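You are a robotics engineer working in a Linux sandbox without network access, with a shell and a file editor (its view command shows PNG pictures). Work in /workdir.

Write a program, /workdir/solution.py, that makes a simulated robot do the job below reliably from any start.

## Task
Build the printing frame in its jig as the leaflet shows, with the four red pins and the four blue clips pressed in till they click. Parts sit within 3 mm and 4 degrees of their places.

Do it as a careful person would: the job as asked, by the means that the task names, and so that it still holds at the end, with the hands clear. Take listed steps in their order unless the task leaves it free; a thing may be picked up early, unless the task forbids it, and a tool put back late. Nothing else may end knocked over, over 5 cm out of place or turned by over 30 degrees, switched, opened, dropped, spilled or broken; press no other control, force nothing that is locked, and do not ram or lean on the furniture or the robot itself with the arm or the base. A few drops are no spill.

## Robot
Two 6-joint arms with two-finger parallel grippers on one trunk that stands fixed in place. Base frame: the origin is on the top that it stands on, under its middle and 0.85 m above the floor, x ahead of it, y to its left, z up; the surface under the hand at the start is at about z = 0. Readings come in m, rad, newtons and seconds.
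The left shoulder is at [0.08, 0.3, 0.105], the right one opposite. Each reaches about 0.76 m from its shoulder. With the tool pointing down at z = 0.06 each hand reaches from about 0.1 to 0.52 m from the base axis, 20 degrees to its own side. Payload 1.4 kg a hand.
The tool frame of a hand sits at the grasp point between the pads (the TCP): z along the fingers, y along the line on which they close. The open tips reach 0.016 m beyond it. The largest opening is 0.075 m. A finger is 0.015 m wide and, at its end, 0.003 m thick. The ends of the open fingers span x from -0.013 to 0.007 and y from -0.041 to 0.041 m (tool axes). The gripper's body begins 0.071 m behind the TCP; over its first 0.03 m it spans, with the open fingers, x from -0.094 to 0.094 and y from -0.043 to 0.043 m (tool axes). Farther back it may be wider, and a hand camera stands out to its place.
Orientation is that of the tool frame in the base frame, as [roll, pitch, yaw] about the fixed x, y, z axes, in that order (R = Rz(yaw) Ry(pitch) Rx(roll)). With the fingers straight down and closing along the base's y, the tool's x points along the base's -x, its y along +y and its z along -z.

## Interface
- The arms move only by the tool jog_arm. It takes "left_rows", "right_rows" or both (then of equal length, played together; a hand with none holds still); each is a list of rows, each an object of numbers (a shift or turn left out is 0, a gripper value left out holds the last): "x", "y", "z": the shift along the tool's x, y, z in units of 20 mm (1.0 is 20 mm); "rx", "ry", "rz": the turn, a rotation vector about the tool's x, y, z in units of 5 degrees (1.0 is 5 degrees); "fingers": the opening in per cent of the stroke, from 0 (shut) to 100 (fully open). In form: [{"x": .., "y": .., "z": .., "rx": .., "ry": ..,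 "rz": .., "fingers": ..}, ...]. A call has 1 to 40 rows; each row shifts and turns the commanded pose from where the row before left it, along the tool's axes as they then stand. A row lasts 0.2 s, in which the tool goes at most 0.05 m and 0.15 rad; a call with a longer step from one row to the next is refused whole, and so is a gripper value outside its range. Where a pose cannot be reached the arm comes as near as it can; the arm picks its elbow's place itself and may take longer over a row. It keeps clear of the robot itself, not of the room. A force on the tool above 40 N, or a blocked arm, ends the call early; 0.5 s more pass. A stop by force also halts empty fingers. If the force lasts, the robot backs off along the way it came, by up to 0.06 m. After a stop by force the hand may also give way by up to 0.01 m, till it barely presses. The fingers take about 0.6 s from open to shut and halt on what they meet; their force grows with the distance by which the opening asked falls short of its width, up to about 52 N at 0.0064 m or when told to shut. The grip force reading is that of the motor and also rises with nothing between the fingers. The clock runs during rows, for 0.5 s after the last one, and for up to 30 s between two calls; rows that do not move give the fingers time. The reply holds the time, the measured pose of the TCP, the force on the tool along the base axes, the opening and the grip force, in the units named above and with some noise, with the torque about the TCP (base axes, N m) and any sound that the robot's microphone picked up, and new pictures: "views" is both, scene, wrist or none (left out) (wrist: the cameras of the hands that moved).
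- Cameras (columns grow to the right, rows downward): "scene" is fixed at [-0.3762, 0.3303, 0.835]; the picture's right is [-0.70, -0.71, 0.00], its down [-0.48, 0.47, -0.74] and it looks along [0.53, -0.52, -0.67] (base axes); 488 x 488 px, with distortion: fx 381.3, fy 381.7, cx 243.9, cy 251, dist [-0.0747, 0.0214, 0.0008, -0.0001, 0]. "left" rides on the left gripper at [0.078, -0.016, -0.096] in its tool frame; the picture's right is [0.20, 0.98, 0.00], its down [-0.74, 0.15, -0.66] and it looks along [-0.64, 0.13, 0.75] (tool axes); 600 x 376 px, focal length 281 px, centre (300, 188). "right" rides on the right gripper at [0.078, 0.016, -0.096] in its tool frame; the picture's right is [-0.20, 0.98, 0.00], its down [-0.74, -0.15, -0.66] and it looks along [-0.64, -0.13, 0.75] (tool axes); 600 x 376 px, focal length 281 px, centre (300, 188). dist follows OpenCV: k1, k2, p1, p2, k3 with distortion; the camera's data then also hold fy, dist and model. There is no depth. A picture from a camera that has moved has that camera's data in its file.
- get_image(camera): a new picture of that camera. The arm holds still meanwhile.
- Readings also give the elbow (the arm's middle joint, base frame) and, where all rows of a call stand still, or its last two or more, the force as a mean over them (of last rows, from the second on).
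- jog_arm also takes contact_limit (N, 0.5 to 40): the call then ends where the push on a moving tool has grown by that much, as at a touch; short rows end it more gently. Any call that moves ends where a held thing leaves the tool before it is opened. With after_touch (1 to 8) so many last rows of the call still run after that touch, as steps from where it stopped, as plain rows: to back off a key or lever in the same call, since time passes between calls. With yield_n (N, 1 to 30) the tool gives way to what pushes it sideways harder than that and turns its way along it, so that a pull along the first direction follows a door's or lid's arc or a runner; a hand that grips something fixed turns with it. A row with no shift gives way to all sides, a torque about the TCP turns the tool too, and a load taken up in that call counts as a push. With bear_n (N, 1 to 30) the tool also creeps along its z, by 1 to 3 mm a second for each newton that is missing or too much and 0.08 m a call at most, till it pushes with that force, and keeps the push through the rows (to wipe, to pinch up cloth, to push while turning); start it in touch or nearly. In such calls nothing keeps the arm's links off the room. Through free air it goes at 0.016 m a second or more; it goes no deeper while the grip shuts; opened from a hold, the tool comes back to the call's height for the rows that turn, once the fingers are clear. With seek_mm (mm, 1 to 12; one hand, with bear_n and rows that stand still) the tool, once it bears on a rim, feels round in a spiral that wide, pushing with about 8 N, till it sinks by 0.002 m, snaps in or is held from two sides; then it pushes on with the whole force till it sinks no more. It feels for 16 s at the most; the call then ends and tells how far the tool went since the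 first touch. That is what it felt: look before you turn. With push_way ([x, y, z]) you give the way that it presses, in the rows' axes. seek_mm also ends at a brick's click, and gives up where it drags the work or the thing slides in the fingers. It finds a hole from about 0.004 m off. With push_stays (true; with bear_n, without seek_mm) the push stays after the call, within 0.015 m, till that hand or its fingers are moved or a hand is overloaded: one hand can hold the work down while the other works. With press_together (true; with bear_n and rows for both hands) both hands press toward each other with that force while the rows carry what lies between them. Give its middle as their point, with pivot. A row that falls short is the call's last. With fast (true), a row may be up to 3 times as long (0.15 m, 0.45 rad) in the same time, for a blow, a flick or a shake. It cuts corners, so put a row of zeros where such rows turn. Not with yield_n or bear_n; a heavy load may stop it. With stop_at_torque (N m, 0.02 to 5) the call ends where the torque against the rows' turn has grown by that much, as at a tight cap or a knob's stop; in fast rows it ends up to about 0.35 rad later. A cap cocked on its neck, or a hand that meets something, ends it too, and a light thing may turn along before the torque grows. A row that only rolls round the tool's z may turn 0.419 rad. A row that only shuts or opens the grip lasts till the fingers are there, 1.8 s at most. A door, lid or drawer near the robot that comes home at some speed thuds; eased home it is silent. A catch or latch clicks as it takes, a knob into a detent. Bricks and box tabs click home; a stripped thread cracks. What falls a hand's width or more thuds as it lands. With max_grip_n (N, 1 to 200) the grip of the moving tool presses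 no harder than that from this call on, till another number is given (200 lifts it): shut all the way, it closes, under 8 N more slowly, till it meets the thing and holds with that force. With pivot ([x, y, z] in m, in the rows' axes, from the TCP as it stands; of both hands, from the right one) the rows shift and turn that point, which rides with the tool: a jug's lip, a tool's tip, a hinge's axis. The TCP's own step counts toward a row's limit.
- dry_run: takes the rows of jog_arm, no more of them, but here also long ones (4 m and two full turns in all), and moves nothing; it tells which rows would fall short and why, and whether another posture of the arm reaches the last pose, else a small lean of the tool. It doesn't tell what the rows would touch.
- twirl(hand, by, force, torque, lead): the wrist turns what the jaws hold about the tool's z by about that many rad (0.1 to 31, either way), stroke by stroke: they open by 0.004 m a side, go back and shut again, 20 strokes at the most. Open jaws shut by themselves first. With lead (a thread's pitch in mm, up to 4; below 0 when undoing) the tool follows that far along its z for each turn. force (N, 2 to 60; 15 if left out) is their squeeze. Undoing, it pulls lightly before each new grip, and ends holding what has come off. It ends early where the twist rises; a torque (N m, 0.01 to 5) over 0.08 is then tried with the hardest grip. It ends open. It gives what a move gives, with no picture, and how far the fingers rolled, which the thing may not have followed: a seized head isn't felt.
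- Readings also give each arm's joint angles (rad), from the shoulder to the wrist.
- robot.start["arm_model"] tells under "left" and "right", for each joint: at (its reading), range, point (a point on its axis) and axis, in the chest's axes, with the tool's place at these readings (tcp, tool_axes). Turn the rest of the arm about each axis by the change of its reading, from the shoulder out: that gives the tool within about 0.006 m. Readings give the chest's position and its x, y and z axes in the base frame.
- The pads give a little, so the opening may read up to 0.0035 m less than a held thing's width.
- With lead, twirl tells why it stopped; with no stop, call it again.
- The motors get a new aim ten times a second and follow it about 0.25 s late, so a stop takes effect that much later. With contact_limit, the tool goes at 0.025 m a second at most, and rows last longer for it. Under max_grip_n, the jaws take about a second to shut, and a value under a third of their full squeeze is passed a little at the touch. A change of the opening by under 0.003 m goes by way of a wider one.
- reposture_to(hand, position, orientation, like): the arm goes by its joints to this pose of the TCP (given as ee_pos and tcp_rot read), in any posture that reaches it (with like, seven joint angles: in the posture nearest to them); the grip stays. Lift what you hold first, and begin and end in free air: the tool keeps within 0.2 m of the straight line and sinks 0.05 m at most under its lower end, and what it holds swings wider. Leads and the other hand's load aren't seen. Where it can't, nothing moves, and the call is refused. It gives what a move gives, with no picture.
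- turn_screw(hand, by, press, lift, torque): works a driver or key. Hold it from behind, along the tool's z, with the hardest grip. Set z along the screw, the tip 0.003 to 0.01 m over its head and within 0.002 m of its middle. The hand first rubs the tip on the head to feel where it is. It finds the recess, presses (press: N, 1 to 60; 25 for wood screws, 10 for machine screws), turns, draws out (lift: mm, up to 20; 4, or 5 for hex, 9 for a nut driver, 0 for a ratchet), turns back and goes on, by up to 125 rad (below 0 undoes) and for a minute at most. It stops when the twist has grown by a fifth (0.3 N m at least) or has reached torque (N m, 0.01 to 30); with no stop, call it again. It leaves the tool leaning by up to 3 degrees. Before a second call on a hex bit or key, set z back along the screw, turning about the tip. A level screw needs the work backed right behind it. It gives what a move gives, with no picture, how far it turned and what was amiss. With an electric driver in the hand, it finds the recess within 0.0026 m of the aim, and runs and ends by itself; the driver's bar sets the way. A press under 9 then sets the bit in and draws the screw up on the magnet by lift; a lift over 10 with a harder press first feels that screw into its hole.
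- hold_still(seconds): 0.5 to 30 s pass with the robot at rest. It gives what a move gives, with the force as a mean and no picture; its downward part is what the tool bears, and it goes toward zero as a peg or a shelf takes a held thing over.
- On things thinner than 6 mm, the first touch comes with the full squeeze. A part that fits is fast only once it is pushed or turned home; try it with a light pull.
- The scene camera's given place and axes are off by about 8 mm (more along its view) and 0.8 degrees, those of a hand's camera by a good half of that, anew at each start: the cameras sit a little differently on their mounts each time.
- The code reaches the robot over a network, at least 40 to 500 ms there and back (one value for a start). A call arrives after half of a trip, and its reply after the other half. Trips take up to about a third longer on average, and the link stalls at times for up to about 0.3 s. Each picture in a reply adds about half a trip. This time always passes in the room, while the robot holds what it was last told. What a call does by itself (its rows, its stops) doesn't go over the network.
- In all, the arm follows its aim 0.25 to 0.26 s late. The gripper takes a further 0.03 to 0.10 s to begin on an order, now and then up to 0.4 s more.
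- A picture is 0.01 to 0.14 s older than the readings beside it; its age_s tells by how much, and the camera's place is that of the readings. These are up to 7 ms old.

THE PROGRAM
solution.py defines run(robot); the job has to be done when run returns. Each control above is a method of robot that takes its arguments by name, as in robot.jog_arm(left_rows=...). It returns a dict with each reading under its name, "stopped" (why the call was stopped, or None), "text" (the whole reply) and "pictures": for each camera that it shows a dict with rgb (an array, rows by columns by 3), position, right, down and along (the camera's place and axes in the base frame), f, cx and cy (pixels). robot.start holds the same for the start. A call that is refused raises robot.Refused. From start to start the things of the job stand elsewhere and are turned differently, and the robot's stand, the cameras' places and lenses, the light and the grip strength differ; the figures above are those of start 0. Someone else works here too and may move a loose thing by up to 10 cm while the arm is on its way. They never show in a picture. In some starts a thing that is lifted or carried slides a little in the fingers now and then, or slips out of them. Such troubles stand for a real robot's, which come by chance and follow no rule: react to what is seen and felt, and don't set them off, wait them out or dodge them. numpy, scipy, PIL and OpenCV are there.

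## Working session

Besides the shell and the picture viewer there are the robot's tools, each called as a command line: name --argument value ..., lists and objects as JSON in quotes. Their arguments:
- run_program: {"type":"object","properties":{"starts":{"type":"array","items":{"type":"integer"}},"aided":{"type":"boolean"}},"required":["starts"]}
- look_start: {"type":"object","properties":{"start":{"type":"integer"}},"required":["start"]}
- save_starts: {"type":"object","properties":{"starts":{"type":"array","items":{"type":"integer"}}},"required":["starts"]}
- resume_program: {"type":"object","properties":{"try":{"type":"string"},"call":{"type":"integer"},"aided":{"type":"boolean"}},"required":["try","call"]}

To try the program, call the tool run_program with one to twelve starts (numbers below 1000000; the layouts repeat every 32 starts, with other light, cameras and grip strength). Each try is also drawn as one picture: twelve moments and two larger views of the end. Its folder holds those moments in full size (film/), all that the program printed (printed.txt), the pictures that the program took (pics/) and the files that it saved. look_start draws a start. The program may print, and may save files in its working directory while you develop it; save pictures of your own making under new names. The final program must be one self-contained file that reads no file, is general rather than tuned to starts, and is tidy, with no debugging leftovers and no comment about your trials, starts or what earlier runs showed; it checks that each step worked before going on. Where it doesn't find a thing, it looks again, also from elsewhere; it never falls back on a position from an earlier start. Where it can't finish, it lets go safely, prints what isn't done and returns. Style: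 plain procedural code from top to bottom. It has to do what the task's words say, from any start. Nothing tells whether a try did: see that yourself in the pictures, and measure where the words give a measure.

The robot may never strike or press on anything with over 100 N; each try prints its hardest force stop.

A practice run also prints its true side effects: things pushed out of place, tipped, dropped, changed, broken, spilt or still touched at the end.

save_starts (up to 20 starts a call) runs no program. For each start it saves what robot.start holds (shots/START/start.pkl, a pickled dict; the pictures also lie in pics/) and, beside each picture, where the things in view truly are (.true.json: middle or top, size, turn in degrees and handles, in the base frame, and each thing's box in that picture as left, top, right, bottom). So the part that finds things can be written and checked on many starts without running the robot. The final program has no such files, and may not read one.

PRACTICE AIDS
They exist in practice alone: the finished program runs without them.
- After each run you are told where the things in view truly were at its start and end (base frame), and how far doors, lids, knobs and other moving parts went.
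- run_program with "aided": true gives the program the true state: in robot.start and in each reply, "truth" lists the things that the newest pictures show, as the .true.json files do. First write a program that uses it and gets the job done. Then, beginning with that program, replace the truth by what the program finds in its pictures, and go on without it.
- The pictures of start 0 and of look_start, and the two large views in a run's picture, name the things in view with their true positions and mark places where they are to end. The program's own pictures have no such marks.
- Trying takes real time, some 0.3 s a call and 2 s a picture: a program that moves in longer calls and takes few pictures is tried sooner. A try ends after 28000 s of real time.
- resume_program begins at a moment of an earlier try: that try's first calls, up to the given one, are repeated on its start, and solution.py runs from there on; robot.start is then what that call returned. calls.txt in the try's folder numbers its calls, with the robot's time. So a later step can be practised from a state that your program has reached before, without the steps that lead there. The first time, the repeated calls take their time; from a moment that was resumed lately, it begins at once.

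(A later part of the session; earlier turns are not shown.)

```bash
cd /workdir; cat src/25_motion* src/30_edges*
```

```text
# ---------------------------------------------------------------- moving

FRICTION = np.array([8, 2.5, 13, 21, 18, 15.5]) * 1e-3
FRICTION_PER_LEVER = np.array([0, 66, 18, 0, 0, 0]) * 1e-3
DROOP_PER_LEVER = np.array([0, -9, -13, 0, -38, 0]) * 1e-3
STIFFNESS = np.array([80, 80, 80, 10, 10, 10])
SMALLEST_TURN = np.array([0.8, 0.8, 0.8, 1.5, 1.5, 2.5]) * 1e-3
CLEAR_HEIGHT, CARRY_HEIGHT = 80 * MM, 66 * MM


def tool_reading(arm, reply):
    turn = Rotation.from_euler("xyz", reply[arm.name + "_tcp_rot"])
    return pose(reply[arm.name + "_ee_pos"], turn.as_rotvec())


def camera_reading(picture):
    turn = Rotation.from_matrix(np.column_stack([picture[k] for k in ("right", "down", "along")]))
    return pose(picture["position"], turn.as_rotvec())


def take_readings(arm, reply):
    arm.reply = reply
    arm.readings = plain_joints(arm, tool_reading(arm, reply))
    arm.gap = reply[arm.name + "_finger_gap"]
    arm.clicks += str(reply.get("heard")).count("snap") - str(reply.get("heard")).count("pop")
    arm.picture = (reply.get("pictures") or {}).get(arm.name)


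def new_arm(robot, name):
    """aim is the joints' command, bias what it needs beyond their friction, load what the hand holds."""
    arm = SimpleNamespace(robot=robot, name=name, side=1 if name == "left" else -1, errors=USUAL_ERRORS.copy(),
                          way=np.zeros(6), bias=np.zeros(6), load=None, grip=None, planned_grip=None,
                          picked_at=None, clicks=0, parked=False, walls=None)
    take_readings(arm, robot.start)
    arm.mount = inverse(tool_reading(arm, robot.start)) @ camera_reading(robot.start["pictures"][name])
    regain(arm)
    return arm


def lead(arm, angles):
    """How far the aim has to be ahead of the joints for them to go on turning."""
    lever = levers(arm, angles)
    return arm.bias + DROOP_PER_LEVER * lever + arm.way * (FRICTION + FRICTION_PER_LEVER * np.abs(lever))


def regain(arm):
    """Sets the command to where the arm stands, when it is not known."""
    reply, arm.aim = arm.reply, arm.readings
    try:
        take_readings(arm, arm.robot.reposture_to(hand=arm.name, position=reply[arm.name + "_ee_pos"],
                                                  orientation=reply[arm.name + "_tcp_rot"],
                                                  like=reply[arm.name + "_joint angles"]))
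    except arm.robot.Refused:
        arm.aim = arm.readings + lead(arm, arm.readings)


def send(arm, aims, opening=None, picture=False, rest=1, **options):
    """Plays joint aims as rows, one row each unless the step is too long. Raises Stuck if they are cut short."""
    rows, frame, arm.parked = [], links(arm, arm.aim)[-1], False
    for begin, end in zip([arm.aim, *aims], aims):
        halves = np.array([links(arm, aim)[-1] for aim in np.linspace(begin, end, 3)])
        step = np.abs([between(*halves[:2]), between(*halves[1:])]).max(0) * 2
        for aim in np.linspace(begin, end, int(max(length(step[:3]) / 0.04, length(step[3:]) / 0.125)) + 2)[1:]:
            step, frame = between(frame, links(arm, aim)[-1]), links(arm, aim)[-1]
            rows.append(dict(zip(("x", "y", "z", "rx", "ry", "rz"), np.r_[step[:3] / 0.02, step[3:] / (5 * DEG)].tolist())))
    rows += [{"x": 0} for _ in range(rest)]
    if opening is not None:
        rows[0]["fingers"] = float(np.clip(100 * opening / STROKE, 0, 100))
    for first in range(0, len(rows), 40):
        views = "wrist" if picture and first + 40 >= len(rows) else "none"
        take_readings(arm, arm.robot.jog_arm(**{arm.name + "_rows": rows[first:first + 40]}, views=views, **options))
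        trouble = arm.reply["stopped"] or ("short by" in arm.reply["text"] and "it could not follow")
        if trouble:
            regain(arm)
            raise Stuck(f"the {arm.name} arm was stopped: {trouble}")
    arm.aim = aims[-1] if len(aims) else arm.aim


def drive(arm, path, free=True, **options):
    """Takes the joints through these true angles, each aimed ahead by its friction.

    A free move is one that should touch nothing: its error goes into the bias.
    """
    aims, here, turned = [arm.aim], angles_of(arm), np.zeros(6, bool)
    for angles in path:
        turning = np.abs(angles - here) > SMALLEST_TURN
        arm.way, here = np.where(turning, np.sign(angles - here), arm.way), np.where(turning, angles, here)
        readings = here - joint_errors(arm, arm.errors, here - arm.errors[ZERO], arm.way)
        aims.append(np.where(turning, np.clip(readings + lead(arm, here), *JOINT_RANGE), aims[-1]))
        turned |= turning
    send(arm, aims[1:], **options)
    if free:
        arm.bias = np.clip(arm.bias + 0.25 * turned * np.clip(here - angles_of(arm), -0.015, 0.015), -0.02, 0.02)


def eased(count):
    return (1 - np.cos(np.linspace(0, np.pi, count + 1)[1:])) / 2


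def line(arm, begin, end, pace=12 * MM):
    """True angles along the straight line between two tool poses, as far as it can be reached."""
    step = between(begin, end)
    way = max(length(step[:3]), 0.2 * length(step[3:]))
    if way < 0.1 * MM:
        return []
    path = angles_for(arm, np.array([nudged(begin, step * share) for share in eased(int(way / pace) + 2)]))
    return list(itertools.takewhile(lambda angles: np.isfinite(angles).all(), path))


def miss(arm, tool):
    """How far the worst point of the load, or else of the fingertips, is from where this tool pose would have it.
    Height counts half."""
    points = placed(arm.grip, arm.load.shape.corners) if arm.load else box_corners(box(-15, 15, -15, 15, 0, 15))
    return length((placed(tool, points) - placed(tool_of(arm), points)) * (1, 1, 0.5)).max()


def settle(arm, tool, within, tries, free=True):
    for _ in range(tries):
        if miss(arm, tool) < within:
            break
        drive(arm, line(arm, tool_of(arm), tool, 6 * MM), free)


def bulk(arm):
    """Points on the hand and on what it holds, in the tool frame."""
    points = hand_skin(arm.gap)
    return np.vstack([points, placed(arm.grip, arm.load.shape.skin)]) if arm.load else points


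def lifted_clear(arm, angles, points, height):
    """These angles, or the like with the tool raised until none of the points is under that height."""
    for _ in range(30):
        tool = tool_at(arm, angles)
        lack = height - lowest(tool, points)
        if lack < 0.5 * MM:
            break
        higher = angles_for(arm, raised(tool, min(lack, 10 * MM)))
        angles = higher if joint_room(arm, higher) > 0.02 else angles - (0, 0.02, 0, 0, 0, 0)
    return angles


def crossing(arm, begin, end, points, height):
    """A way between two postures above that height, bowed in or out as far as the walls ask."""
    shares = eased(int(np.abs((end - begin) * (2, 2, 2, 1, 1, 1)).max() / (0.07 if arm.load else 0.1)) + 2)[:, None]
    walls, tried = widened(arm.walls, 12), []
    for bow in (0, -0.2, 0.2, -0.4, 0.4, -0.7):
        path = begin + (end - begin) * shares + bow * np.sin(np.pi * shares) * (0, 1, -1.35, 0.35, 0, 0)
        path = [lifted_clear(arm, angles, points, height) for angles in path]
        depth = clash(walls, np.array([tool_at(arm, angles) for angles in path]), points)
        tried.append((np.clip(depth, 0, 0.03).sum() + 0.05 * abs(bow), path))
        if depth.max() < 0:
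            break
    return min(tried, key=lambda t: t[0])[1]


def travel(arm, tool, **options):
    """Up, across and down to a tool pose."""
    points, goal = bulk(arm), angles_for(arm, tool)
    if joint_room(arm, goal) < 0:
        raise Stuck(f"the {arm.name} arm cannot reach")
    height = CARRY_HEIGHT if arm.load else CLEAR_HEIGHT
    begin, end = (lifted_clear(arm, angles, points, height) for angles in (angles_of(arm), goal))
    path = line(arm, tool_of(arm), tool_at(arm, begin), 20 * MM) + crossing(arm, begin, end, points, height)
    drive(arm, path + line(arm, tool_at(arm, end), tool), **options)


def park(arm):
    if not arm.parked:
        travel(arm, tool_at(arm, np.array([1.3 * arm.side, 0.1, 1.35, 1.3, np.pi / 2, 0])))
        arm.parked = True


def make_way(job, arm):
    for other in job.arms:
        if other is not arm:
            park(other)
# ---------------------------------------------------------------- fitting shapes to pictures

def project(view, points):
    """Pixel (as an array index) and depth of points in the base frame."""
    local = (points - view.camera[:3, 3]) @ view.camera[:3, :3]
    depth = np.maximum(local[..., 2], 1e-3)
    return local[..., :2] / depth[..., None] * view.focal + view.centre, depth


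def in_picture(view, pixels, border):
    size = np.array(view.rgb.shape[1::-1])
    return ((pixels > border) & (pixels < size - 1 - border)).all(-1)


def sample(image, pixels):
    grid = pixels.astype(np.float32)
    return cv2.remap(image, grid[..., 0], grid[..., 1], cv2.INTER_LINEAR, borderMode=cv2.BORDER_REPLICATE)


def smoothed(view):
    if "smooth" not in view.keyed:
        view.keyed["smooth"] = cv2.GaussianBlur(view.rgb, (0, 0), 0.6)
    return view.keyed["smooth"]


def hidden(eye, points, frame, solids, grow):
    """Which points lie behind one of the convex solids, each grown by so much."""
    back = inverse(frame)
    eye, rays = placed(back, eye), placed(back, points) - placed(back, eye)
    result = np.zeros(len(points), bool)
    for walls in solids:
        slope = rays @ walls[:, :3].T + 1e-12
        reach = (grow - walls[:, 3] - walls[:, :3] @ eye) / slope
        enter = np.where(slope < 0, reach, 0).max(1)
        result |= enter < np.where(slope > 0, reach, 1).min(1)
    return result


def round_outline(view, frame, body):
    """Points on a round body's outline, with the outline's direction, in the body's frame."""
    pixels, _ = project(view, placed(frame, body))
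    ring = cv2.convexHull(pixels.astype(np.float32), returnPoints=False)[:, 0]
    loop = np.r_[ring, ring[0]]
    way = np.r_[0, np.cumsum(length(np.diff(pixels[loop], axis=0)))]
    marks = np.linspace(0, way[-1], int(np.clip(way[-1] / 3, 10, 60)), endpoint=False)
    points, ahead, behind = (np.column_stack([np.interp(marks + lead, way, c, period=way[-1]) for c in body[loop].T])
                             for lead in (0, 0.7, -0.7))
    return points, ahead - behind, body.mean(0) - points


def visible_edges(view, shape, frame, others):
    """Edge samples that the view should show: points in the part's frame, normals in the picture,
    the change of colour that is expected along these, and whether they run across the part.

    On the outline that change is toward the part's own colour; within it, upper faces are the brighter ones.
    """
    eye = view.camera[:3, 3]
    points, inward, normals = shape.rims.transpose(1, 0, 2)
    sight, along = placed(inverse(frame), eye) - points, np.cross(normals, inward)
    facing = ((normals * sight).sum(1) > 0.12 * length(sight)) & ~(shape.is_dot & (length(sight) > 0.2))
    groups = [[values[facing] for values in (points, along, inward, normals @ frame[2, :3] > 0.6,
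                                             shape.is_dot, shape.is_dot | (np.abs(along[:, 0]) < 0.999))]]
    for number, body in enumerate(shape.rounds):
        points, along, inward = round_outline(view, frame, body)
        groups.append([points, along, inward, *(np.full(len(points), flag) for flag in (False, False, number > 0))])
    points, along, inward, upward, is_dot, across = (np.concatenate(values) for values in zip(*groups))
    world = placed(frame, points)
    pixels, depth = project(view, world)
    along, inward = (project(view, placed(frame, points + w / (length(w)[:, None] + 1e-12) * 1e-4))[0] - pixels
                     for w in (along, inward))
    normals = along[:, ::-1] * (1, -1) / (length(along)[:, None] + 1e-12)
    normals *= np.sign((normals * inward).sum(1))[:, None]
    seen = in_picture(view, pixels, 3) & (depth > 0.03)
    seen[seen] = ~hidden(eye, world[seen], frame, shape.solids, -0.1 * MM)
    seen[seen] = ~hidden(eye, world[seen], view.tool, view.hand, 1.2 * MM)
    near = [other for other in others if length(middle(other) - frame[:3, 3]) < other.shape.size + shape.size + 0.05]
    for other in near:
        seen[seen] = ~hidden(eye, world[seen], other.pose, other.shape.solids, -0.1 * MM)
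    beyond = placed(view.camera, np.c_[(pixels - normals - view.centre) / view.focal, np.ones(len(points))])[seen]
    inner = np.zeros(len(points), bool)
    for other_pose, solids in [(frame, shape.solids)] + [(o.pose, o.shape.solids) for o in near if o.shape.key == shape.key]:
        inner[seen] |= hidden(eye, beyond, other_pose, solids, 0)
    used = seen & (~inner | upward)
    keys = np.where((inner & ~is_dot)[used, None], (1, 1, 1), shape.key)
    return points[used], normals[used], keys / length(keys)[:, None], across[used]


def edges_of_pieces(view, shape, frame, others):
    """The visible edges of all of a shape's pieces, in the shape's frame."""
    pieces, edges = [SimpleNamespace(shape=piece, pose=frame @ offset) for piece, offset in shape.pieces], []
    for piece, (_, offset) in zip(pieces, shape.pieces):
        points, *rest = visible_edges(view, piece.shape, piece.pose, [*(p for p in pieces if p is not piece), *others])
        edges.append((placed(offset, points), *rest))
    return [np.concatenate(values) for values in zip(*edges)]


def find_edges(view, pixels, normals, keys, reach):
    """How far along each normal the nearest strong change of the expected kind lies, in pixels,
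    its trust (0 to 1), and how much of it is a rise in brightness (-1 to 1)."""
    steps = np.arange(-np.ceil(reach) - 1.5, np.ceil(reach) + 1.6, 0.5)
    line = pixels[:, None] + normals[:, None] * steps[:, None]
    side = normals[:, None, ::-1] * (1, -1)
    profile = sum(sample(smoothed(view), line + s * side) for s in (-1.2, 0, 1.2)) / 3
    change, steps = (profile[:, 4:] - profile[:, :-4]) / 2, steps[2:-2]
    rise, wanted = length(change), np.einsum("nsc,nc->ns", change, keys)
    shade = np.sqrt(np.clip(160 / (profile[:, 2:-2].max(2) + 1), 1, 3))
    worth = np.minimum(rise, 5 * wanted) * shade
    peak = (rise[:, 1:-1] >= rise[:, :-2]) & (rise[:, 1:-1] > rise[:, 2:])
    score = np.where(peak, np.sqrt(np.clip(worth[:, 1:-1], 0, 40)), 0) * np.exp(-(steps[1:-1] / reach) ** 2)
    rows, best = np.arange(len(rise)), score.argmax(1) + 1
    before, top, after = (rise[rows, best + k] for k in (-1, 0, 1))
    fine = np.clip((after - before) / np.maximum(2 * top - before - after, 1e-3) / 2, -0.5, 0.5)
    trust = np.clip((worth[rows, best] - 3) / 7, 0, 1) * (score.max(1) > 0)
    return steps[best] + 0.5 * fine, trust, change[rows, best].mean(1) * 3 ** 0.5 / (top + 1e-3)


def edge_terms(view, frame, edges, shift, reach):
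    """Misfit of each edge sample, its trust, and its slopes: for a step of the part, glare, a shift of the picture."""
    points, normals, keys, _ = edges
    pixels, depth = project(view, placed(frame, points))
    misfit, trust, brighter = find_edges(view, pixels + shift, normals, keys, reach)
    lean = -(normals * (pixels - view.centre)).sum(1)
    pull = np.c_[normals * view.focal, lean] / depth[:, None] @ view.camera[:3, :3].T @ frame[:3, :3]
    return misfit + normals @ shift, trust, np.c_[pull, np.cross(points, pull), -brighter], normals


def fit(shape, views, guess, doubt, reach=8, others=()):
    """Fits a shape's edges to the views. doubt is the spread round the guess, in the shape's axes or as columns.

    The result has the pose, its information matrix, the number of edge samples that were found
    where they belong (hits) and their share of those that should show, along and across (quality). Several views may
    each be a little shifted, as the camera's pose is not known exactly.
    """
    frame, step = guess, np.zeros(7 + 2 * len(views))
    prior = np.diag(1 / np.r_[np.ones(6), 0.3, np.full(2 * len(views), 0.4 if len(views) > 1 else 0.001)] ** 2)
    prior[:6, :6] = np.linalg.inv(doubt @ doubt.T if doubt.ndim == 2 else np.diag(doubt ** 2))
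    for turn, width in enumerate(np.r_[np.geomspace(max(reach, 2), 2, 5), 2, 2]):
        if turn % 2 == 0:
            edges = [edges_of_pieces(view, shape, frame, others) for view in views]
        terms = []
        for k, view in enumerate(views):
            if len(edges[k][0]):
                misfit, trust, slope, normals = edge_terms(view, frame, edges[k], step[7 + 2 * k:9 + 2 * k], width)
                terms.append((misfit, trust, np.c_[slope, np.kron(np.eye(len(views))[k], normals)]))
        if not terms:
            return SimpleNamespace(pose=guess, information=np.zeros((6, 6)), hits=0, quality=0.0)
        misfit, trust, slope = (np.concatenate(t) for t in zip(*terms))
        step[:6] = 0
        pull = prior[:, :6] @ between(frame, guess)
        for scale in width * np.array([0.8, 0.5, 0.3, 0.25]):
            weight = trust / (1 + ((misfit - slope @ step) / scale) ** 2) ** 2 / (0.5 * width) ** 2
            information = slope.T @ (slope * weight[:, None])
            step = np.linalg.solve(information + prior, slope.T @ (weight * misfit) + pull)
        frame = nudged(frame, step)
    hit, across = trust * (np.abs(misfit - slope @ step) < 0.9), np.concatenate([e[3] for e in edges])
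    quality = np.sqrt(np.prod([(hit[group].sum() + 3 * hit.mean()) / (group.sum() + 3) for group in (across, ~across)]))
    shared = information[:6, 6:] @ np.linalg.solve((information + prior)[6:, 6:], information[6:, :6])
    return SimpleNamespace(pose=frame, information=information[:6, :6] - shared, hits=hit.sum(), quality=quality)
```

```bash
cd /workdir; cat src/32_search* src/35_looking* src/40_survey*
```

```text
# ---------------------------------------------------------------- searching by colour

CELL = 2.5 * MM


def likeness(view, colour):
    """How well each pixel has a colour, from 0 to 1."""
    if colour not in view.keyed:
        hue, leeway, palest, deepest, strength = colour
        hsv = cv2.cvtColor(cv2.GaussianBlur(view.rgb.astype(np.float32), (0, 0), 0.8), cv2.COLOR_RGB2HSV)
        off, saturation = np.abs((hsv[..., 0] - hue + 180) % 360 - 180), hsv[..., 1]
        view.keyed[colour] = np.clip(np.min([2 - 1.5 * off / leeway, 0.5 + (saturation - palest) / 0.1,
                                             0.5 + (deepest - saturation) / 0.1,
                                             saturation * hsv[..., 2] / strength], 0), 0, 1)
    return view.keyed[colour]


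def unblocked(view):
    """1 where the picture is not taken up by the hand."""
    if "unblocked" not in view.keyed:
        height, width = view.rgb.shape[:2]
        pixels = np.stack(np.meshgrid(np.arange(2, width, 5), np.arange(2, height, 5)), -1)
        rays = np.c_[(pixels.reshape(-1, 2) - view.centre) / view.focal, np.ones(pixels.size // 2)]
        blocked = hidden(view.camera[:3, 3], placed(view.camera, rays), view.tool, view.hand, 1.5 * MM)
        view.keyed["unblocked"] = cv2.resize(np.float32(~blocked).reshape(pixels.shape[:2]), (width, height))
    return view.keyed["unblocked"]


def from_above(views, colour, level, area):
    """A map of the area at this height: toward 1 where the views show the colour, -1 where not, 0 if unseen."""
    xs, ys = (np.arange(low, high, CELL) for low, high in area.T)
    points = np.stack(np.meshgrid(xs, ys, [level], indexing="ij"), -1)[:, :, 0]
    total, weights = np.zeros(points.shape[:2]), np.full(points.shape[:2], 0.02)
    for view in views:
        pixels, depth = project(view, points)
        steepness = (view.camera[2, 3] - level) / length(points - view.camera[:3, 3])
        weight = sample(unblocked(view), pixels) * in_picture(view, pixels, 1) * (depth > 0.03) * steepness ** 4
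        total += weight * (2 * sample(likeness(view, colour), pixels) - 1)
        weights += weight
    return np.float32(total / weights)


def patches_like(ground, area, size, fringe, count):
    """The places (score, x, y, yaw) where the map best shows a rectangle of this size with a bare fringe."""
    half = int((length(size) / 2 + fringe) / CELL) + 1
    offsets = np.stack(np.meshgrid(*[np.arange(-half, half + 1) * CELL] * 2, indexing="ij"), -1)
    yaws = np.linspace(0, np.pi, int(np.clip(3 * (size[0] - size[1]) / CELL / 2, 1, 48)), endpoint=False)
    scores = []
    for yaw in yaws:
        outside = (np.abs(offsets @ flat_pose(0, 0, 0, yaw)[:2, :2]) - np.array(size) / 2).max(-1)
        inner, outer = outside < 0, (outside > CELL) & (outside < CELL + fringe)
        kernel = np.float32(inner / inner.sum() - outer / outer.sum()) / 2
        scores.append(cv2.filter2D(ground, -1, kernel, borderType=cv2.BORDER_CONSTANT))
    best, turn = np.max(scores, 0), np.argmax(scores, 0)
    found = []
    for _ in range(count):
        row, column = np.unravel_index(best.argmax(), best.shape)
        found.append((best[row, column], *(area[0] + CELL * np.array([row, column])), yaws[turn[row, column]]))
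        cv2.circle(best, (int(column), int(row)), int(max(0.6 * size[1], 0.25 * size[0]) / CELL), -1, -1)
    return found


def best_views(views, part, count):
    """The views that show most of a part, and largest."""
    points = placed(part.pose, 0.8 * part.shape.corners + 0.2 * part.shape.corners.mean(0))
    worth = []
    for view in views:
        pixels, depth = project(view, points)
        shown = sample(unblocked(view), pixels[None])[0] * in_picture(view, pixels, 3) * (depth > 0.03)
        steepness = view.camera[2, 3] / length(points - view.camera[:3, 3])
        worth.append((shown * steepness / length(points - view.camera[:3, 3])).mean())
    return [views[k] for k in np.argsort(worth)[::-1][:count] if worth[k] > max(0.3, 0.35 * max(worth))]


def ways_to_lie(kind, x, y, yaw, ground):
    """Poses in which a part may lie round this point of the map, the likely ones first."""
    turns = {"long bar": [(0, 0), (0, np.pi)], "short bar": [(0, 0), (0, np.pi)],
             "clip": [(0, 0), (25 * DEG, 0), (-25 * DEG, 0)],
             "pin": [(0, 0), (np.pi, 0)] + [(85 * DEG, k * np.pi / 4) for k in range(8)]}.get(kind, [(0, 0)])
    shape, poses = SHAPES[kind], []
    for roll, spin in turns:
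        frame = flat_pose(0, 0, 0, yaw + spin) @ pose(turn=(roll, 0, 0))
        frame[:2, 3] = np.array([x, y]) - placed(frame, (0, 0, 27 * MM) if kind == "pin" else shape.middle)[:2]
        poses.append(raised(frame, ground - lowest(frame, shape.corners)))
    return poses


def overlap(one, other):
    """Whether two parts would take up the same room."""
    points = placed(inverse(other.pose) @ one.pose, 0.7 * one.shape.corners + 0.3 * one.shape.middle)
    points = np.vstack([points, (points + points[::-1]) / 2, (points + points.mean(0)) / 2])
    return any((points @ walls[:, :3].T + walls[:, 3]).max(1).min() < -2 * MM for walls in other.shape.solids)


def is_good(seen, quality=0.6, hits=15):
    return seen.quality > quality and seen.hits > hits


def tidied(kind, frame):
    """A roll that is too small to be measured is taken as none. A pin's x is taken level, as it is round."""
    if kind != "pin":
        roll, top = np.arcsin(frame[2, 1]), np.array([0, 0, SHAPES[kind].middle[2] * 1.6])
        return frame @ pose(top, (-roll, 0, 0)) @ pose(-top) if abs(roll) < 4 * DEG and kind != "mesh" else frame
    axis, head = frame[:3, 2], placed(frame, (0, 0, 27 * MM))
    lean = pose(turn=(tilt_of(frame), 0, 0)) if tilt_of(frame) > 4 * DEG else np.eye(4)
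    return pose(head, (0, 0, np.arctan2(axis[0], -axis[1]) * (tilt_of(frame) > 4 * DEG))) @ lean @ pose((0, 0, -27 * MM))


def best_fit(kind, views, guesses, doubt, reach, others, enough=0.85):
    """The best fit from several guesses. A bar is also tried shifted along itself."""
    fits = []
    for guess in guesses:
        fits.append(fit(SHAPES[kind], views, guess, doubt, reach, others))
        if fits[-1].quality > enough:
            return fits[-1]
    if "bar" in kind:
        likely = [seen.pose for seen in sorted(fits, key=lambda seen: -seen.hits)[:2] if seen.hits > 40]
        for shift, frame in itertools.product((9, -9, 20, -20, 33, -33), likely):
            fits.append(fit(SHAPES[kind], views, frame @ pose((shift * MM, 0, 0)), doubt, reach, others))
            if fits[-1].quality > enough:
                break
    return max(fits, key=lambda seen: seen.quality)


def find_parts(job, views, kind, grounds):
    """New parts of a kind that the views show lying at about these heights, the surest first."""
    facts, others, spots, found = KINDS[kind], [job.jig, *job.parts], [], []
    support = widened(np.maximum(job.ground, relief(others)), 4)
    for ground, level in itertools.product(grounds, facts.levels):
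        colours = from_above(views, facts.colour, ground + level, WORK_AREA)
        spots += [(*spot, ground) for spot in patches_like(colours, WORK_AREA, facts.patch, 6 * MM, 2 * facts.count + 4)]
    for score, x, y, yaw, ground in sorted(spots, reverse=True):
        alike = [part for part in others + [part for quality, part in found if quality > 0.8] if part.kind == kind]
        if score < 0.2 or job.arms[0].walls[cells(np.array([x, y]))] > 0.04 or any(
                length(middle(part)[:2] - (x, y)) < 15 * MM for part in alike):
            continue
        guesses = ways_to_lie(kind, x, y, yaw, ground)
        if clash(support, guesses[0], SHAPES[kind].skin) > -10 * MM:
            seen = best_fit(kind, best_views(views, new_part(kind, guesses[0]), 4), guesses, facts.doubt, 9, others)
            if is_good(seen) and clash(support, seen.pose, SHAPES[kind].skin) > -8 * MM:
                found.append((seen.quality, new_part(kind, tidied(kind, seen.pose))))
    kept = []
    for _, part in sorted(found, key=lambda f: -f[0]):
        if not any(overlap(part, other) for other in kept + others):
            kept.append(part)
    return kept


def board_heights(views):
    """A map of the ground, which is raised where the green boards lie."""
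    green = cv2.morphologyEx(np.uint8(from_above(views, GREEN, BOARD, WORK_AREA) > 0.2), cv2.MORPH_OPEN, np.ones((3, 3)))
    green = cv2.morphologyEx(green, cv2.MORPH_CLOSE, np.ones((19, 19)))
    return cv2.resize(np.float32(green * BOARD), MAP_X.shape[::-1], interpolation=cv2.INTER_NEAREST)
# ---------------------------------------------------------------- looking

def camera_on(arm, errors):
    return nudged(arm.mount, errors[MOUNT])


def aim_view(arm, view):
    """Gives a view the poses that follow from the arm's calibration as it now stands."""
    view.tool = true_tool(arm, arm.errors, view.readings, view.way)
    view.camera = view.tool @ camera_on(arm, arm.errors)
    return view


def look(arm):
    """The picture that came with the last move, or else a new one."""
    if arm.picture is None:
        send(arm, [], picture=True)
    picture, arm.picture = arm.picture, None
    hand = [walls_of(points) for points in finger_parts(arm.gap) + [box_corners(HAND_BODY[0])]]
    view = aim_view(arm, SimpleNamespace(
        rgb=picture["rgb"], focal=picture["f"], centre=np.array([picture["cx"], picture["cy"]]) - 0.5, keyed={},
        readings=arm.readings, way=arm.way, hand=hand))
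    grey = np.median(view.rgb[cv2.erode(1 - unblocked(view), np.ones((41, 41))) > 0.9] + 3.0, axis=0)
    view.rgb = np.float32(view.rgb * np.clip(grey.mean() / grey, 0.85, 1.15))
    return view


def viewpoints(arm, target, distances, above_centre=0.3):
    """Reachable tool poses that show the target above the fingers, their angles and the sight's slant."""
    slants = [(0, 0)] + [(slant * DEG, side) for slant in (15, 30, 45, 58) for side in np.arange(12) * np.pi / 6]
    grid = np.array([(*s, spin, d) for s in slants for spin in np.arange(18) * np.pi / 9 for d in distances])
    slant, side, spin, distance = grid.T
    sight = Rotation.from_euler("ZYZ", np.c_[side, np.pi - slant, spin])
    cameras = np.tile(np.eye(4), (len(grid), 1, 1))
    cameras[:, :3, :3] = (sight * Rotation.from_rotvec((-above_centre, 0, 0))).as_matrix()
    cameras[:, :3, 3] = target - sight.apply((0, 0, 1)) * distance[:, None]
    tools = cameras @ inverse(camera_on(arm, arm.errors))
    angles = angles_for(arm, tools)
    good = (joint_room(arm, angles) > 0.06) & (np.abs(angles[:, 4] - np.pi / 2) < 0.8) & (tools[:, 2, 2] < -0.4)
    good[good] = clash(np.maximum(widened(arm.walls, 25), CLEAR_HEIGHT), tools[good], bulk(arm)) < 0
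    good &= ~crowds(arm, tools)
    return tools[good], angles[good], slant[good]


def sight_worth(cameras, points):
    """How well each camera pose shows each point past the shut fingers: 1 from straight above and near."""
    rays = points - cameras[..., None, :3, 3]
    across, down, depth = np.moveaxis(rays @ cameras[..., :3, :3], -1, 0)
    across, down = np.abs(across) / np.maximum(depth, 0.01), down / np.maximum(depth, 0.01)
    shown = (across < 1) & (np.abs(down) < 0.6) & (across > 0.62 * down + 0.17)
    return shown * (rays[..., 2] / length(rays)) ** 2 * np.minimum(1, 0.3 / length(rays)) ** 2


def look_at(arm, target, distance, avoid=()):
    """Looks at a point from as steeply above as the arm can, and from elsewhere than the views to avoid."""
    tools, angles, slant = viewpoints(arm, target, distance * np.array([0.75, 1, 1.2, 1.5, 2]))
    if not len(tools):
        raise Stuck(f"the {arm.name} arm has no place to look from")
    eyes = (tools @ camera_on(arm, arm.errors))[:, :3, 3]
    cost = slant + 2 * np.abs(np.log(length(eyes - target) / distance)) + 0.1 * length(angles - angles_of(arm))
    for view in avoid:
        cost += 1.5 * np.exp(-(length(eyes - view.camera[:3, 3]) / (0.4 * distance)) ** 2)
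    travel(arm, tools[cost.argmin()], opening=0 if arm.load is None else None, picture=True)
    return look(arm)


# ---------------------------------------------------------------- calibration on the jig

def camera_slopes(arm, view):
    """How the view's camera moves, in its own axes, for one spread of each error."""
    def camera(errors):
        return true_tool(arm, errors, view.readings, view.way) @ camera_on(arm, errors)
    here = camera(arm.errors)
    return np.array([between(here, camera(arm.errors + step)) for step in np.diag(ERROR_SPREAD) * 0.01]).T / 0.01


def carried_over(frame):
    """Turns a small step in the axes of a pose's parent into the same step in the pose's axes."""
    back = frame[:3, :3].T
    return np.block([[back, back @ np.cross(frame[:3, 3], np.eye(3))], [np.zeros((3, 3)), back]])


def adjust(arm, sightings, jig, jig_doubt):
    """Fits the arm's errors, and the jig's place on the table, to all the arm's sightings of the jig."""
    noise = np.diag(np.array([0.3, 0.3, 0.3, 1.2, 1.2, 1.2]) ** 2) * 1e-6
    for _ in range(3):
        information = np.eye(33)
        pull = np.r_[(USUAL_ERRORS - arm.errors) / ERROR_SPREAD, 0, 0, 0]
        for view, seen, certainty in sightings:
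            expected = inverse(aim_view(arm, view).camera) @ jig.pose
            carry = carried_over(expected)
            slope = np.c_[-carry @ camera_slopes(arm, view), np.eye(6)[:, [0, 1, 5]] * jig_doubt]
            weight = np.linalg.inv(np.linalg.inv(certainty / 4 + np.eye(6)) + carry @ noise @ carry.T)
            misfit = between(expected, seen)
            if len(sightings) > 3:
                weight /= 1 + misfit @ weight @ misfit / 40
            information += slope.T @ weight @ slope
            pull += slope.T @ weight @ misfit
        step = np.linalg.solve(information, pull)
        arm.errors = arm.errors + step[:30] * ERROR_SPREAD
        jig.pose = nudged(jig.pose, np.eye(6)[:, [0, 1, 5]] @ (step[30:] * jig_doubt))


def plate_guesses(views, count):
    area = np.array([(0.02, -0.65), (0.62, 0.35)])
    found = patches_like(from_above(views, BROWN, PLATE * MM, area), area, (0.29, 0.23), 12 * MM, count)
    return [flat_pose(x, y, 0, yaw) for score, x, y, yaw in found if score > 0.2]


def sight_jig(view, guess):
    """The jig's pose in a view of an arm that may still be far off, or None."""
    doubt, best = np.array([0.015, 0.015, 0.015, 0.06, 0.06, 0.08]), None
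    starts = [guess] + [nudged(g, (0, 0, 0, 0, 0, np.pi * (g[:3, 0] @ guess[:3, 0] < 0))) for g in plate_guesses([view], 1)]
    for start, reach in itertools.product(starts, (0, 12, 30)):
        rough = fit(SHAPES["plate"], [view], start, doubt, reach).pose if reach else start
        seen = fit(SHAPES["jig"], [view], rough, doubt, 8)
        if best is None or seen.hits > best.hits:
            best = seen
        if best.quality > 0.8:
            break
    return best if best.quality > 0.6 and best.hits > 90 else None


def find_jig(job, arm):
    views = []
    for x, y in 2 * [(0.3, -0.17), (0.3, -0.3), (0.3, -0.05)]:
        views.append(look_at(arm, np.array([x, y, 0]), 0.33, views))
        for guess in plate_guesses(views, 2):
            seen = sight_jig(views[-1], guess)
            if seen:
                job.jig = job.work = new_part("jig", flat_pose(*seen.pose[:2, 3], 0, yaw_of(seen.pose)))
                return
    raise Stuck("the jig was not found")


def calibrate(job, arm, jig_doubt):
    """Looks at the jig from postures that differ as much as can be, and fits the arm's errors to what it sees."""
    sightings, postures = [], [angles_of(arm)]
    stops = np.array([body.mean(0) for body in SHAPES["jig"].bodies[:-1]])
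    for _ in range(16):
        tools, angles, slant = viewpoints(arm, job.jig.pose[:3, 3], (0.24, 0.28, 0.32, 0.37), 0.25)
        shown = (sight_worth(tools @ camera_on(arm, arm.errors), placed(job.jig.pose, stops)) > 0).sum(1)
        fresh = np.min([length((angles - posture) * (1, 1, 1, 2, 2, 0.7)) for posture in postures], 0)
        best = np.argmax(fresh - 0.4 * np.clip(9 - shown, 0, None) - 3 * np.clip(slant - 46 * DEG, 0, None))
        postures.append(angles[best])
        travel(arm, tools[best], opening=0, picture=True)
        view = look(arm)
        seen = sight_jig(view, job.jig.pose)
        if seen:
            sightings.append((view, inverse(view.camera) @ seen.pose, seen.information))
            adjust(arm, sightings, job.jig, jig_doubt)
        if len(sightings) == 8:
            return [aim_view(arm, view) for view, _, _ in sightings]
    raise Stuck(f"the {arm.name} arm could not be calibrated on the jig")
# ---------------------------------------------------------------- finding the parts

SPOTS = np.array([(x, y, 0.02) for x in np.arange(0.04, 0.7, 0.03) for y in np.arange(-0.82, 0.4, 0.03)
                  if 0.1 < np.hypot(x - FOOT[0], abs(y) - FOOT[1]) < 0.66])
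NEARNESS = np.exp(-(length(SPOTS[:, None] - SPOTS) / 0.06) ** 2) / 12


def stock(job, kind):
    return [part for part in job.parts if part.kind == kind]


def loose(job, kind):
    return [part for part in stock(job, kind) if not part.seat]


def lacking(job, kind):
    return KINDS[kind].count - len(stock(job, kind))


def look_over(job, wants, arm=None):
    """Takes the picture that shows most of the spots that are still wanted, and lowers their wants."""
    focus = (NEARNESS @ wants).argmax()
    arm = arm or job.arms[int(SPOTS[focus, 1] > 0)]
    foot = np.array([FOOT[0], FOOT[1] * arm.side, 0])
    target = foot + (SPOTS[focus] - foot) * max(1, 0.22 / length(SPOTS[focus] - foot))
    tools, angles, _ = viewpoints(arm, target, (0.22, 0.28, 0.34, 0.42))
    worth = sight_worth(tools @ camera_on(arm, arm.errors), SPOTS)
    best = np.argmax(worth @ wants * (1 - 0.04 * length(angles - angles_of(arm))))
    wants *= 1 - np.maximum(0.8 * worth[best], 3 * NEARNESS[focus])
    make_way(job, arm)
    travel(arm, tools[best], opening=0, picture=True)
    return look(arm)


def open_spots(job):
    return 1.0 * (job.arms[0].walls[cells(SPOTS)] < 0)


def survey(job):
    """Calibrates each arm, has it look over its side of the table, and notes the parts and the boards."""
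    right, left = job.arms
    park(left)
    find_jig(job, right)
    right.walls = left.walls = walls_round(job.jig.pose[:2, 3])
    views = []
    for arm in job.arms:
        make_way(job, arm)
        views += calibrate(job, arm, np.array([0.05, 0.05, 0.2]) * (arm is right))
        wants = open_spots(job) * ((SPOTS[:, 1] > 0) == (arm is left))
        wants *= np.prod([1 - 0.6 * sight_worth(view.camera, SPOTS) for view in views], 0)
        while (NEARNESS @ wants).max() > 0.2:
            views.append(look_over(job, wants, arm))
    job.ground = board_heights(views)
    for kind in KINDS:
        job.parts += find_parts(job, views, kind, [4 * MM])[:lacking(job, kind)]
    search(job, KINDS)


def search(job, kinds):
    """Looks for the missing parts of these kinds: first where one was last known, then all over the table."""
    wants, views = open_spots(job), []
    if job.last_loss is not None:
        wants *= 1 + 8 * np.exp(-(length(SPOTS[:, :2] - job.last_loss) / 0.14) ** 2)
    while any(lacking(job, kind) for kind in kinds) and (NEARNESS @ wants).max() > 0.08:
        views.append(look_over(job, wants))
        near = sorted(views, key=lambda view: length(view.camera[:2, 3] - views[-1].camera[:2, 3]))[:4]
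        for kind in (kind for kind in kinds if lacking(job, kind)):
            job.parts += find_parts(job, near, kind, np.array([4, 18, 38]) * MM)[:lacking(job, kind)]
    job.last_loss = None
```

```bash
cd /workdir; cat src/50_plans*
```

```text
# ---------------------------------------------------------------- choosing grasps and goals

HOVER, LET_GO_GAP, DETOUR = 45 * MM, 8 * MM, 6.0


def pinch(point, spin, tilt, depth):
    """The tool's pose in a part's frame when the pads close on a point with the tips that far beyond it."""
    pad_middle = np.array([2.35 - depth / 3, 0, TIP / MM - depth]) * MM
    return flat_pose(*np.multiply(point, MM), spin * DEG) @ pose(turn=(0, np.pi + tilt * DEG, 0)) @ pose(-pad_middle)


def grasp_table(pinches, depths):
    """All grasps that follow from (point, spin, tilt, width, cost), less deep or less open at a further cost."""
    rows = [(pinch(point, spin, tilt, depth), width * MM, min((width + extra) * MM, STROKE),
             cost + 0.8 * (depth < max(depths)) + 0.6 * (extra < 16))
            for point, spin, tilt, width, cost in pinches for depth in depths for extra in (16, 8)]
    return SimpleNamespace(**dict(zip(("poses", "widths", "openings", "costs"), map(np.array, zip(*rows)))))


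TILTS = (0, 10, -10, 20, -20, 28, -28, 35, -35)
GRASPS = {
    "long bar": grasp_table([((x, 0, 12), spin, tilt, 30, abs(x) / 25)
                             for x in (0, 22, -22, 45, -45) for spin in (0, 180) for tilt in TILTS], (6, 2)),
    "short bar": grasp_table([((x * side, 0, 12), spin, tilt, 30, abs(x - 44) / 15) for x in (44, 20, 0, -25)
                              for spin, side in ((0, -1), (180, 1)) for tilt in TILTS], (6, 2)),
    "mesh": grasp_table([((x, 0, 10), spin, tilt, 12, 0) for x in (97, -97) for spin in (90, -90) for tilt in TILTS], (4, 2)),
    "clip": grasp_table([((0, 0, 5), spin, tilt, 60 if spin % 180 else 22, 1.5 * bool(spin % 180))
                         for spin in (0, 90, 180, 270) for tilt in TILTS], (3, 1)),
    "pin": grasp_table([((0, 0, 27.5), spin, tilt, 18, 0) for spin in range(0, 360, 30) for tilt in TILTS]
                       + [((0, 0, 27.5), spin, side * tilt, 18, 0)
                          for spin in (90, 270) for side in (1, -1) for tilt in range(40, 155, 5)], (4.5, 2.5))}
SAME_TURNED = {"long bar": 1, "short bar": 1, "mesh": 2, "clip": 2, "pin": 18}


def way_in(shifts, leeway, depth, catch=0):
    """The shifts from its goal through which a part goes in, how far off and how high it may then be,
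    and how far above its seat it rests until it is pressed."""
    return SimpleNamespace(shifts=np.array(shifts) * MM, leeway=leeway * MM, depth=depth * MM, catch=catch * MM)


WAYS_IN = {"long bar": way_in([(0, 0.8, 13), (0, 0.8, 2), (0, -1.5, 1), (0, -1.2, -1.5)], 2.8, 4.5),
           "short bar": way_in([(0, -2, 16), (0, -2, 2), (0, 0.3, 1), (0, 0.3, -1.5)], 2.8, 4.5),
           "pin": way_in([(0, 0, 17.5), (0, 0, -3)], 4, 6, catch=8.5),
           "mesh": way_in([(0, 0, 8), (0, 0, -1), *lathe(0, 0, [(-1.5, 2.4)], 6) / MM, (0, 0, -2)], 2.2, 2.2),
           "clip": way_in([(0, 0, 11), (0, 0, -2)], 2.2, 4.5, catch=2)}


def backed_off(tools, distance):
    """Tool poses moved as nearly straight up as the plane of the pads allows."""
    result, way = tools.copy(), (0, 0, 1) - tools[..., :3, 1] * tools[..., 2:3, 1]
    result[..., :3, 3] += distance * way / (length(way)[..., None] + 1e-9)
    return result


def room_round(job, part):
    """Maps of what the hand must not touch when it handles this part, and of what it had better keep off."""
    solid = np.maximum(relief([job.jig] + [other for other in job.parts if other is not part]), job.arms[0].walls)
    ground = np.maximum(solid, job.ground)
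    return SimpleNamespace(hard=widened(solid, 1), soft=widened(ground, 3) + 1.5 * MM, ground=ground)


def pose_costs(arm, tools, gaps, room, leeway=0.0):
    """How awkward each tool pose is: endless where the arm cannot get there or the hand would hit something."""
    shape, gaps = tools.shape[:-2], np.broadcast_to(gaps, tools.shape[:-2]).ravel()
    tools = tools.reshape(-1, 4, 4)
    angles = angles_for(arm, tools)
    margin = np.minimum(joint_room(arm, angles), joint_room(arm, angles_for(arm, backed_off(tools, HOVER))) + 0.03)
    tilt = np.arccos(np.clip(-tools[:, 2, 2], -1, 1))
    slant = np.arccos(tools[:, 2, :3] @ arm.mount[:3, 3] / length(arm.mount[:3, 3]))
    costs, possible = np.full(len(tools), np.inf), np.flatnonzero((margin > 0.05) & (tilt < 62 * DEG) & ~crowds(arm, tools))
    for some in np.array_split(possible, len(possible) // 1000 + 1):
        skin = hand_skin(gaps[some])
        free = clash(room.hard, tools[some], skin) < leeway
        some, skin = some[free], skin[free]
        costs[some] = (0.3 * np.clip(clash(room.soft, tools[some], skin) / MM, 0, 10) + 0.06 / margin[some]
                       + 3 * tilt[some] ** 2 + 5 * np.clip(slant[some] - 0.7, 0, None) ** 2 + 0.1 * angles[some, 5] ** 2)
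    return costs.reshape(shape)


def plan_costs(arm, kind, starts, goals, room):
    """For each start pose and each grasp: the cost of picking the part up so and taking it to the best goal."""
    grasps = GRASPS[kind]
    costs = pose_costs(arm, starts[:, None] @ grasps.poses, grasps.openings, room) + grasps.costs
    usable = np.isfinite(costs).any(0)
    ends = np.array([goal.pose for goal in goals])[:, None] @ grasps.poses[usable]
    placing = pose_costs(arm, ends, grasps.widths[usable] + LET_GO_GAP, room)
    costs[:, usable] += np.min([row * (1.5 if goal.seat else 0.5) + goal.cost for row, goal in zip(placing, goals)], 0)
    return costs


def seat_goals(seat, cost=0.0):
    """The poses in which a part may be let go in a seat."""
    turns = np.arange(SAME_TURNED[seat.kind]) * 2 * np.pi / SAME_TURNED[seat.kind]
    offsets = [seat.offset @ flat_pose(0, 0, WAYS_IN[seat.kind].catch, turn) for turn in turns]
    return [SimpleNamespace(pose=seat.base.pose @ offset, seat=seat, offset=offset, cost=cost) for offset in offsets]


def resting_places(part, room, count=14):
    """Poses in which the part could lie free on a board or on the jig's plate, well spread."""
    low, high = -widened(-room.ground, 30)[::15, ::15], widened(room.ground, 30)[::15, ::15]
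    flat = (high - low < MM) & (low > BOARD / 2) & (high < (PLATE + 1) * MM)
    places = np.c_[MAP_X[::15, ::15][flat], MAP_Y[::15, ::15][flat], high[flat]]
    lying = pose(turn=(np.pi / 2 * (part.kind == "pin"), 0, 0)) @ pose(-part.shape.middle)
    lying = raised(lying, -lowest(lying, part.shape.corners))
    frames = np.array([[flat_pose(*place, turn * DEG) @ lying for turn in range(0, 360, 15)] for place in places])
    if not len(frames):
        return frames
    free = clash(widened(room.ground, 5), frames, part.shape.skin) < 0.5 * MM
    chosen, worth = [], free.sum(1) / 24.0
    for _ in range(count):
        chosen.append(worth.argmax())
        worth = np.minimum(worth, 8 * length(places - places[chosen[-1]]))
    chosen = np.unique(chosen)
    return frames[chosen][free[chosen]]


def station_goals(job, part, seats, room):
    """Places to put a part down on the way, from which another grasp or the other arm gets it into the first seat."""
    goals = [SimpleNamespace(pose=frame, seat=None, cost=DETOUR) for frame in resting_places(part, room)]
    rests = [goal.pose for goal in goals]
    if part.kind == "pin":
        if part.pose[2, 2] < -0.5:
            for goal in goals:
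                goal.pose = raised(goal.pose @ pose(turn=(18 * DEG, 0, 0)), 9 * MM)
        for seat in seats[1:]:
            goals += seat_goals(seat, DETOUR)
            rests += [tidied("pin", goals[-1].pose)] * SAME_TURNED["pin"]
    if goals:
        onward = np.min([plan_costs(arm, part.kind, np.array(rests), seat_goals(seats[0]), room).min(1) for arm in job.arms], 0)
        for goal, cost in zip(goals, onward):
            goal.cost += min(cost, 30)
    return goals


def best_grasp(arms, part, goals, room):
    """The cost, arm and number of the best grasp for taking a part to one of the goals."""
    costs = np.array([plan_costs(arm, part.kind, part.pose[None], goals, room)[0] for arm in arms])
    which, grasp = np.unravel_index(costs.argmin(), costs.shape)
    return costs.min(), arms[which], grasp


def choose_part(job, parts, seats):
    """The loose part that suits the first seat best, given that the others are needed for the other seats."""
    if not parts:
        raise Stuck(f"no loose {seats[0].kind} was found")
    rooms = [room_round(job, part) for part in parts]
    costs = np.array([[best_grasp(job.arms, part, seat_goals(seat), room)[0] for part, room in zip(parts, rooms)]
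                      for seat in seats[:len(parts)]])
    costs = np.minimum(costs, 25) + [8 * part.failures for part in parts] * (np.arange(len(costs)) == 0)[:, None]
    return parts[linear_sum_assignment(costs)[1][0]]


def plan(job, part, seats, arms):
    """The arm, grasp and goals for taking a part into the first seat, by way of a station if that is better."""
    room, goals = room_round(job, part), seat_goals(seats[0])
    cost, arm, grasp = best_grasp(arms, part, goals, room)
    if cost > DETOUR + 3:
        goals += station_goals(job, part, seats, room)
        cost, arm, grasp = best_grasp(arms, part, goals, room)
    if not np.isfinite(cost):
        raise Stuck(f"no way to grasp the {part.kind} was found")
    return SimpleNamespace(arm=arm, grasp=grasp, goals=goals, room=room, cost=cost)


def best_goal(job, arm, seats, course):
    """The best goal for the part as it really sits in the fingers."""
    def costs(goals):
        tools = np.array([goal.pose for goal in goals]) @ inverse(arm.grip)
        placing = pose_costs(arm, tools, arm.gap + LET_GO_GAP, course.room, 2.5 * MM)
        placing += 0.02 * length(np.nan_to_num(angles_for(arm, tools) - angles_of(arm)))
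        return [cost * (1.5 if goal.seat else 0.5) + goal.cost for cost, goal in zip(placing, goals)]
    goals = course.goals
    if min(costs(goals)) > course.cost + DETOUR:
        goals = seat_goals(seats[0]) + station_goals(job, arm.load, seats, course.room)
    if not np.isfinite(min(costs(goals))):
        raise Stuck(f"the {arm.load.kind} cannot be set down as it is held")
    return goals[np.argmin(costs(goals))]


# ---------------------------------------------------------------- the seats

def new_seat(kind, base, offset):
    """A place for a part: a pose in the frame of the jig or of the bar that takes it."""
    return SimpleNamespace(kind=kind, base=base, offset=offset)


def seat_pose(seat):
    return seat.base.pose @ seat.offset


def pinned_frame(job):
    """The frame as one body, where its bars were last seen. Its parts take their poses from it."""
    in_jig, bars = inverse(job.jig.pose), [stock(job, kind) for kind in ("short bar", "long bar")]
    x, y = (np.mean([(in_jig @ bar.pose)[k, 3] for bar in bars[k]]) for k in (0, 1))
    yaw = np.mean([np.arctan(np.tan(yaw_of(in_jig @ bar.pose))) for bar in bars[1]])
    frame = new_part("frame", job.jig.pose @ flat_pose(x, y, 0, yaw))
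    for part in (part for kind in IN_FRAME for part in stock(job, kind)):
        part.pose = min((frame.pose @ place for place in PLACES[part.kind]), key=lambda p: length((p - part.pose)[:3, 3]))
    return frame


def seats_for(job, kind):
    """The seats for a kind of part as the frame now stands, in the order in which they are filled."""
    if kind == "long bar":
        seats = [new_seat(kind, job.jig, place @ pose((0, -0.8 * MM, 0))) for place in PLACES[kind]]
    elif kind == "short bar":
        holes = np.vstack([placed(inverse(job.jig.pose) @ bar.pose, [(x * MM, 0, 0) for x in (-115, 115)])
                           for bar in stock(job, "long bar")])
        seats = []
        for side in (1, -1):
            first, last = sorted(holes[holes[:, 0] * side > 0], key=lambda hole: hole[1] * side)
            frame = flat_pose(*(first + last)[:2] / 2, PLATE * MM, np.arctan2(*(last - first)[1::-1]))
            seats.append(new_seat(kind, job.jig, frame @ pose((0, -0.3 * MM, 0))))
    elif kind == "pin":
        seats = [new_seat(kind, bar, pose((x * MM, 0, 2 * MM))) for bar in stock(job, "short bar") for x in (-85, 85)]
    else:
        job.work = pinned_frame(job)
        seats = [new_seat(kind, job.work, place) for place in PLACES[kind]]
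    return sorted(seats, key=lambda seat: seat_pose(seat)[1, 3] - 0.3 * seat_pose(seat)[0, 3])
```

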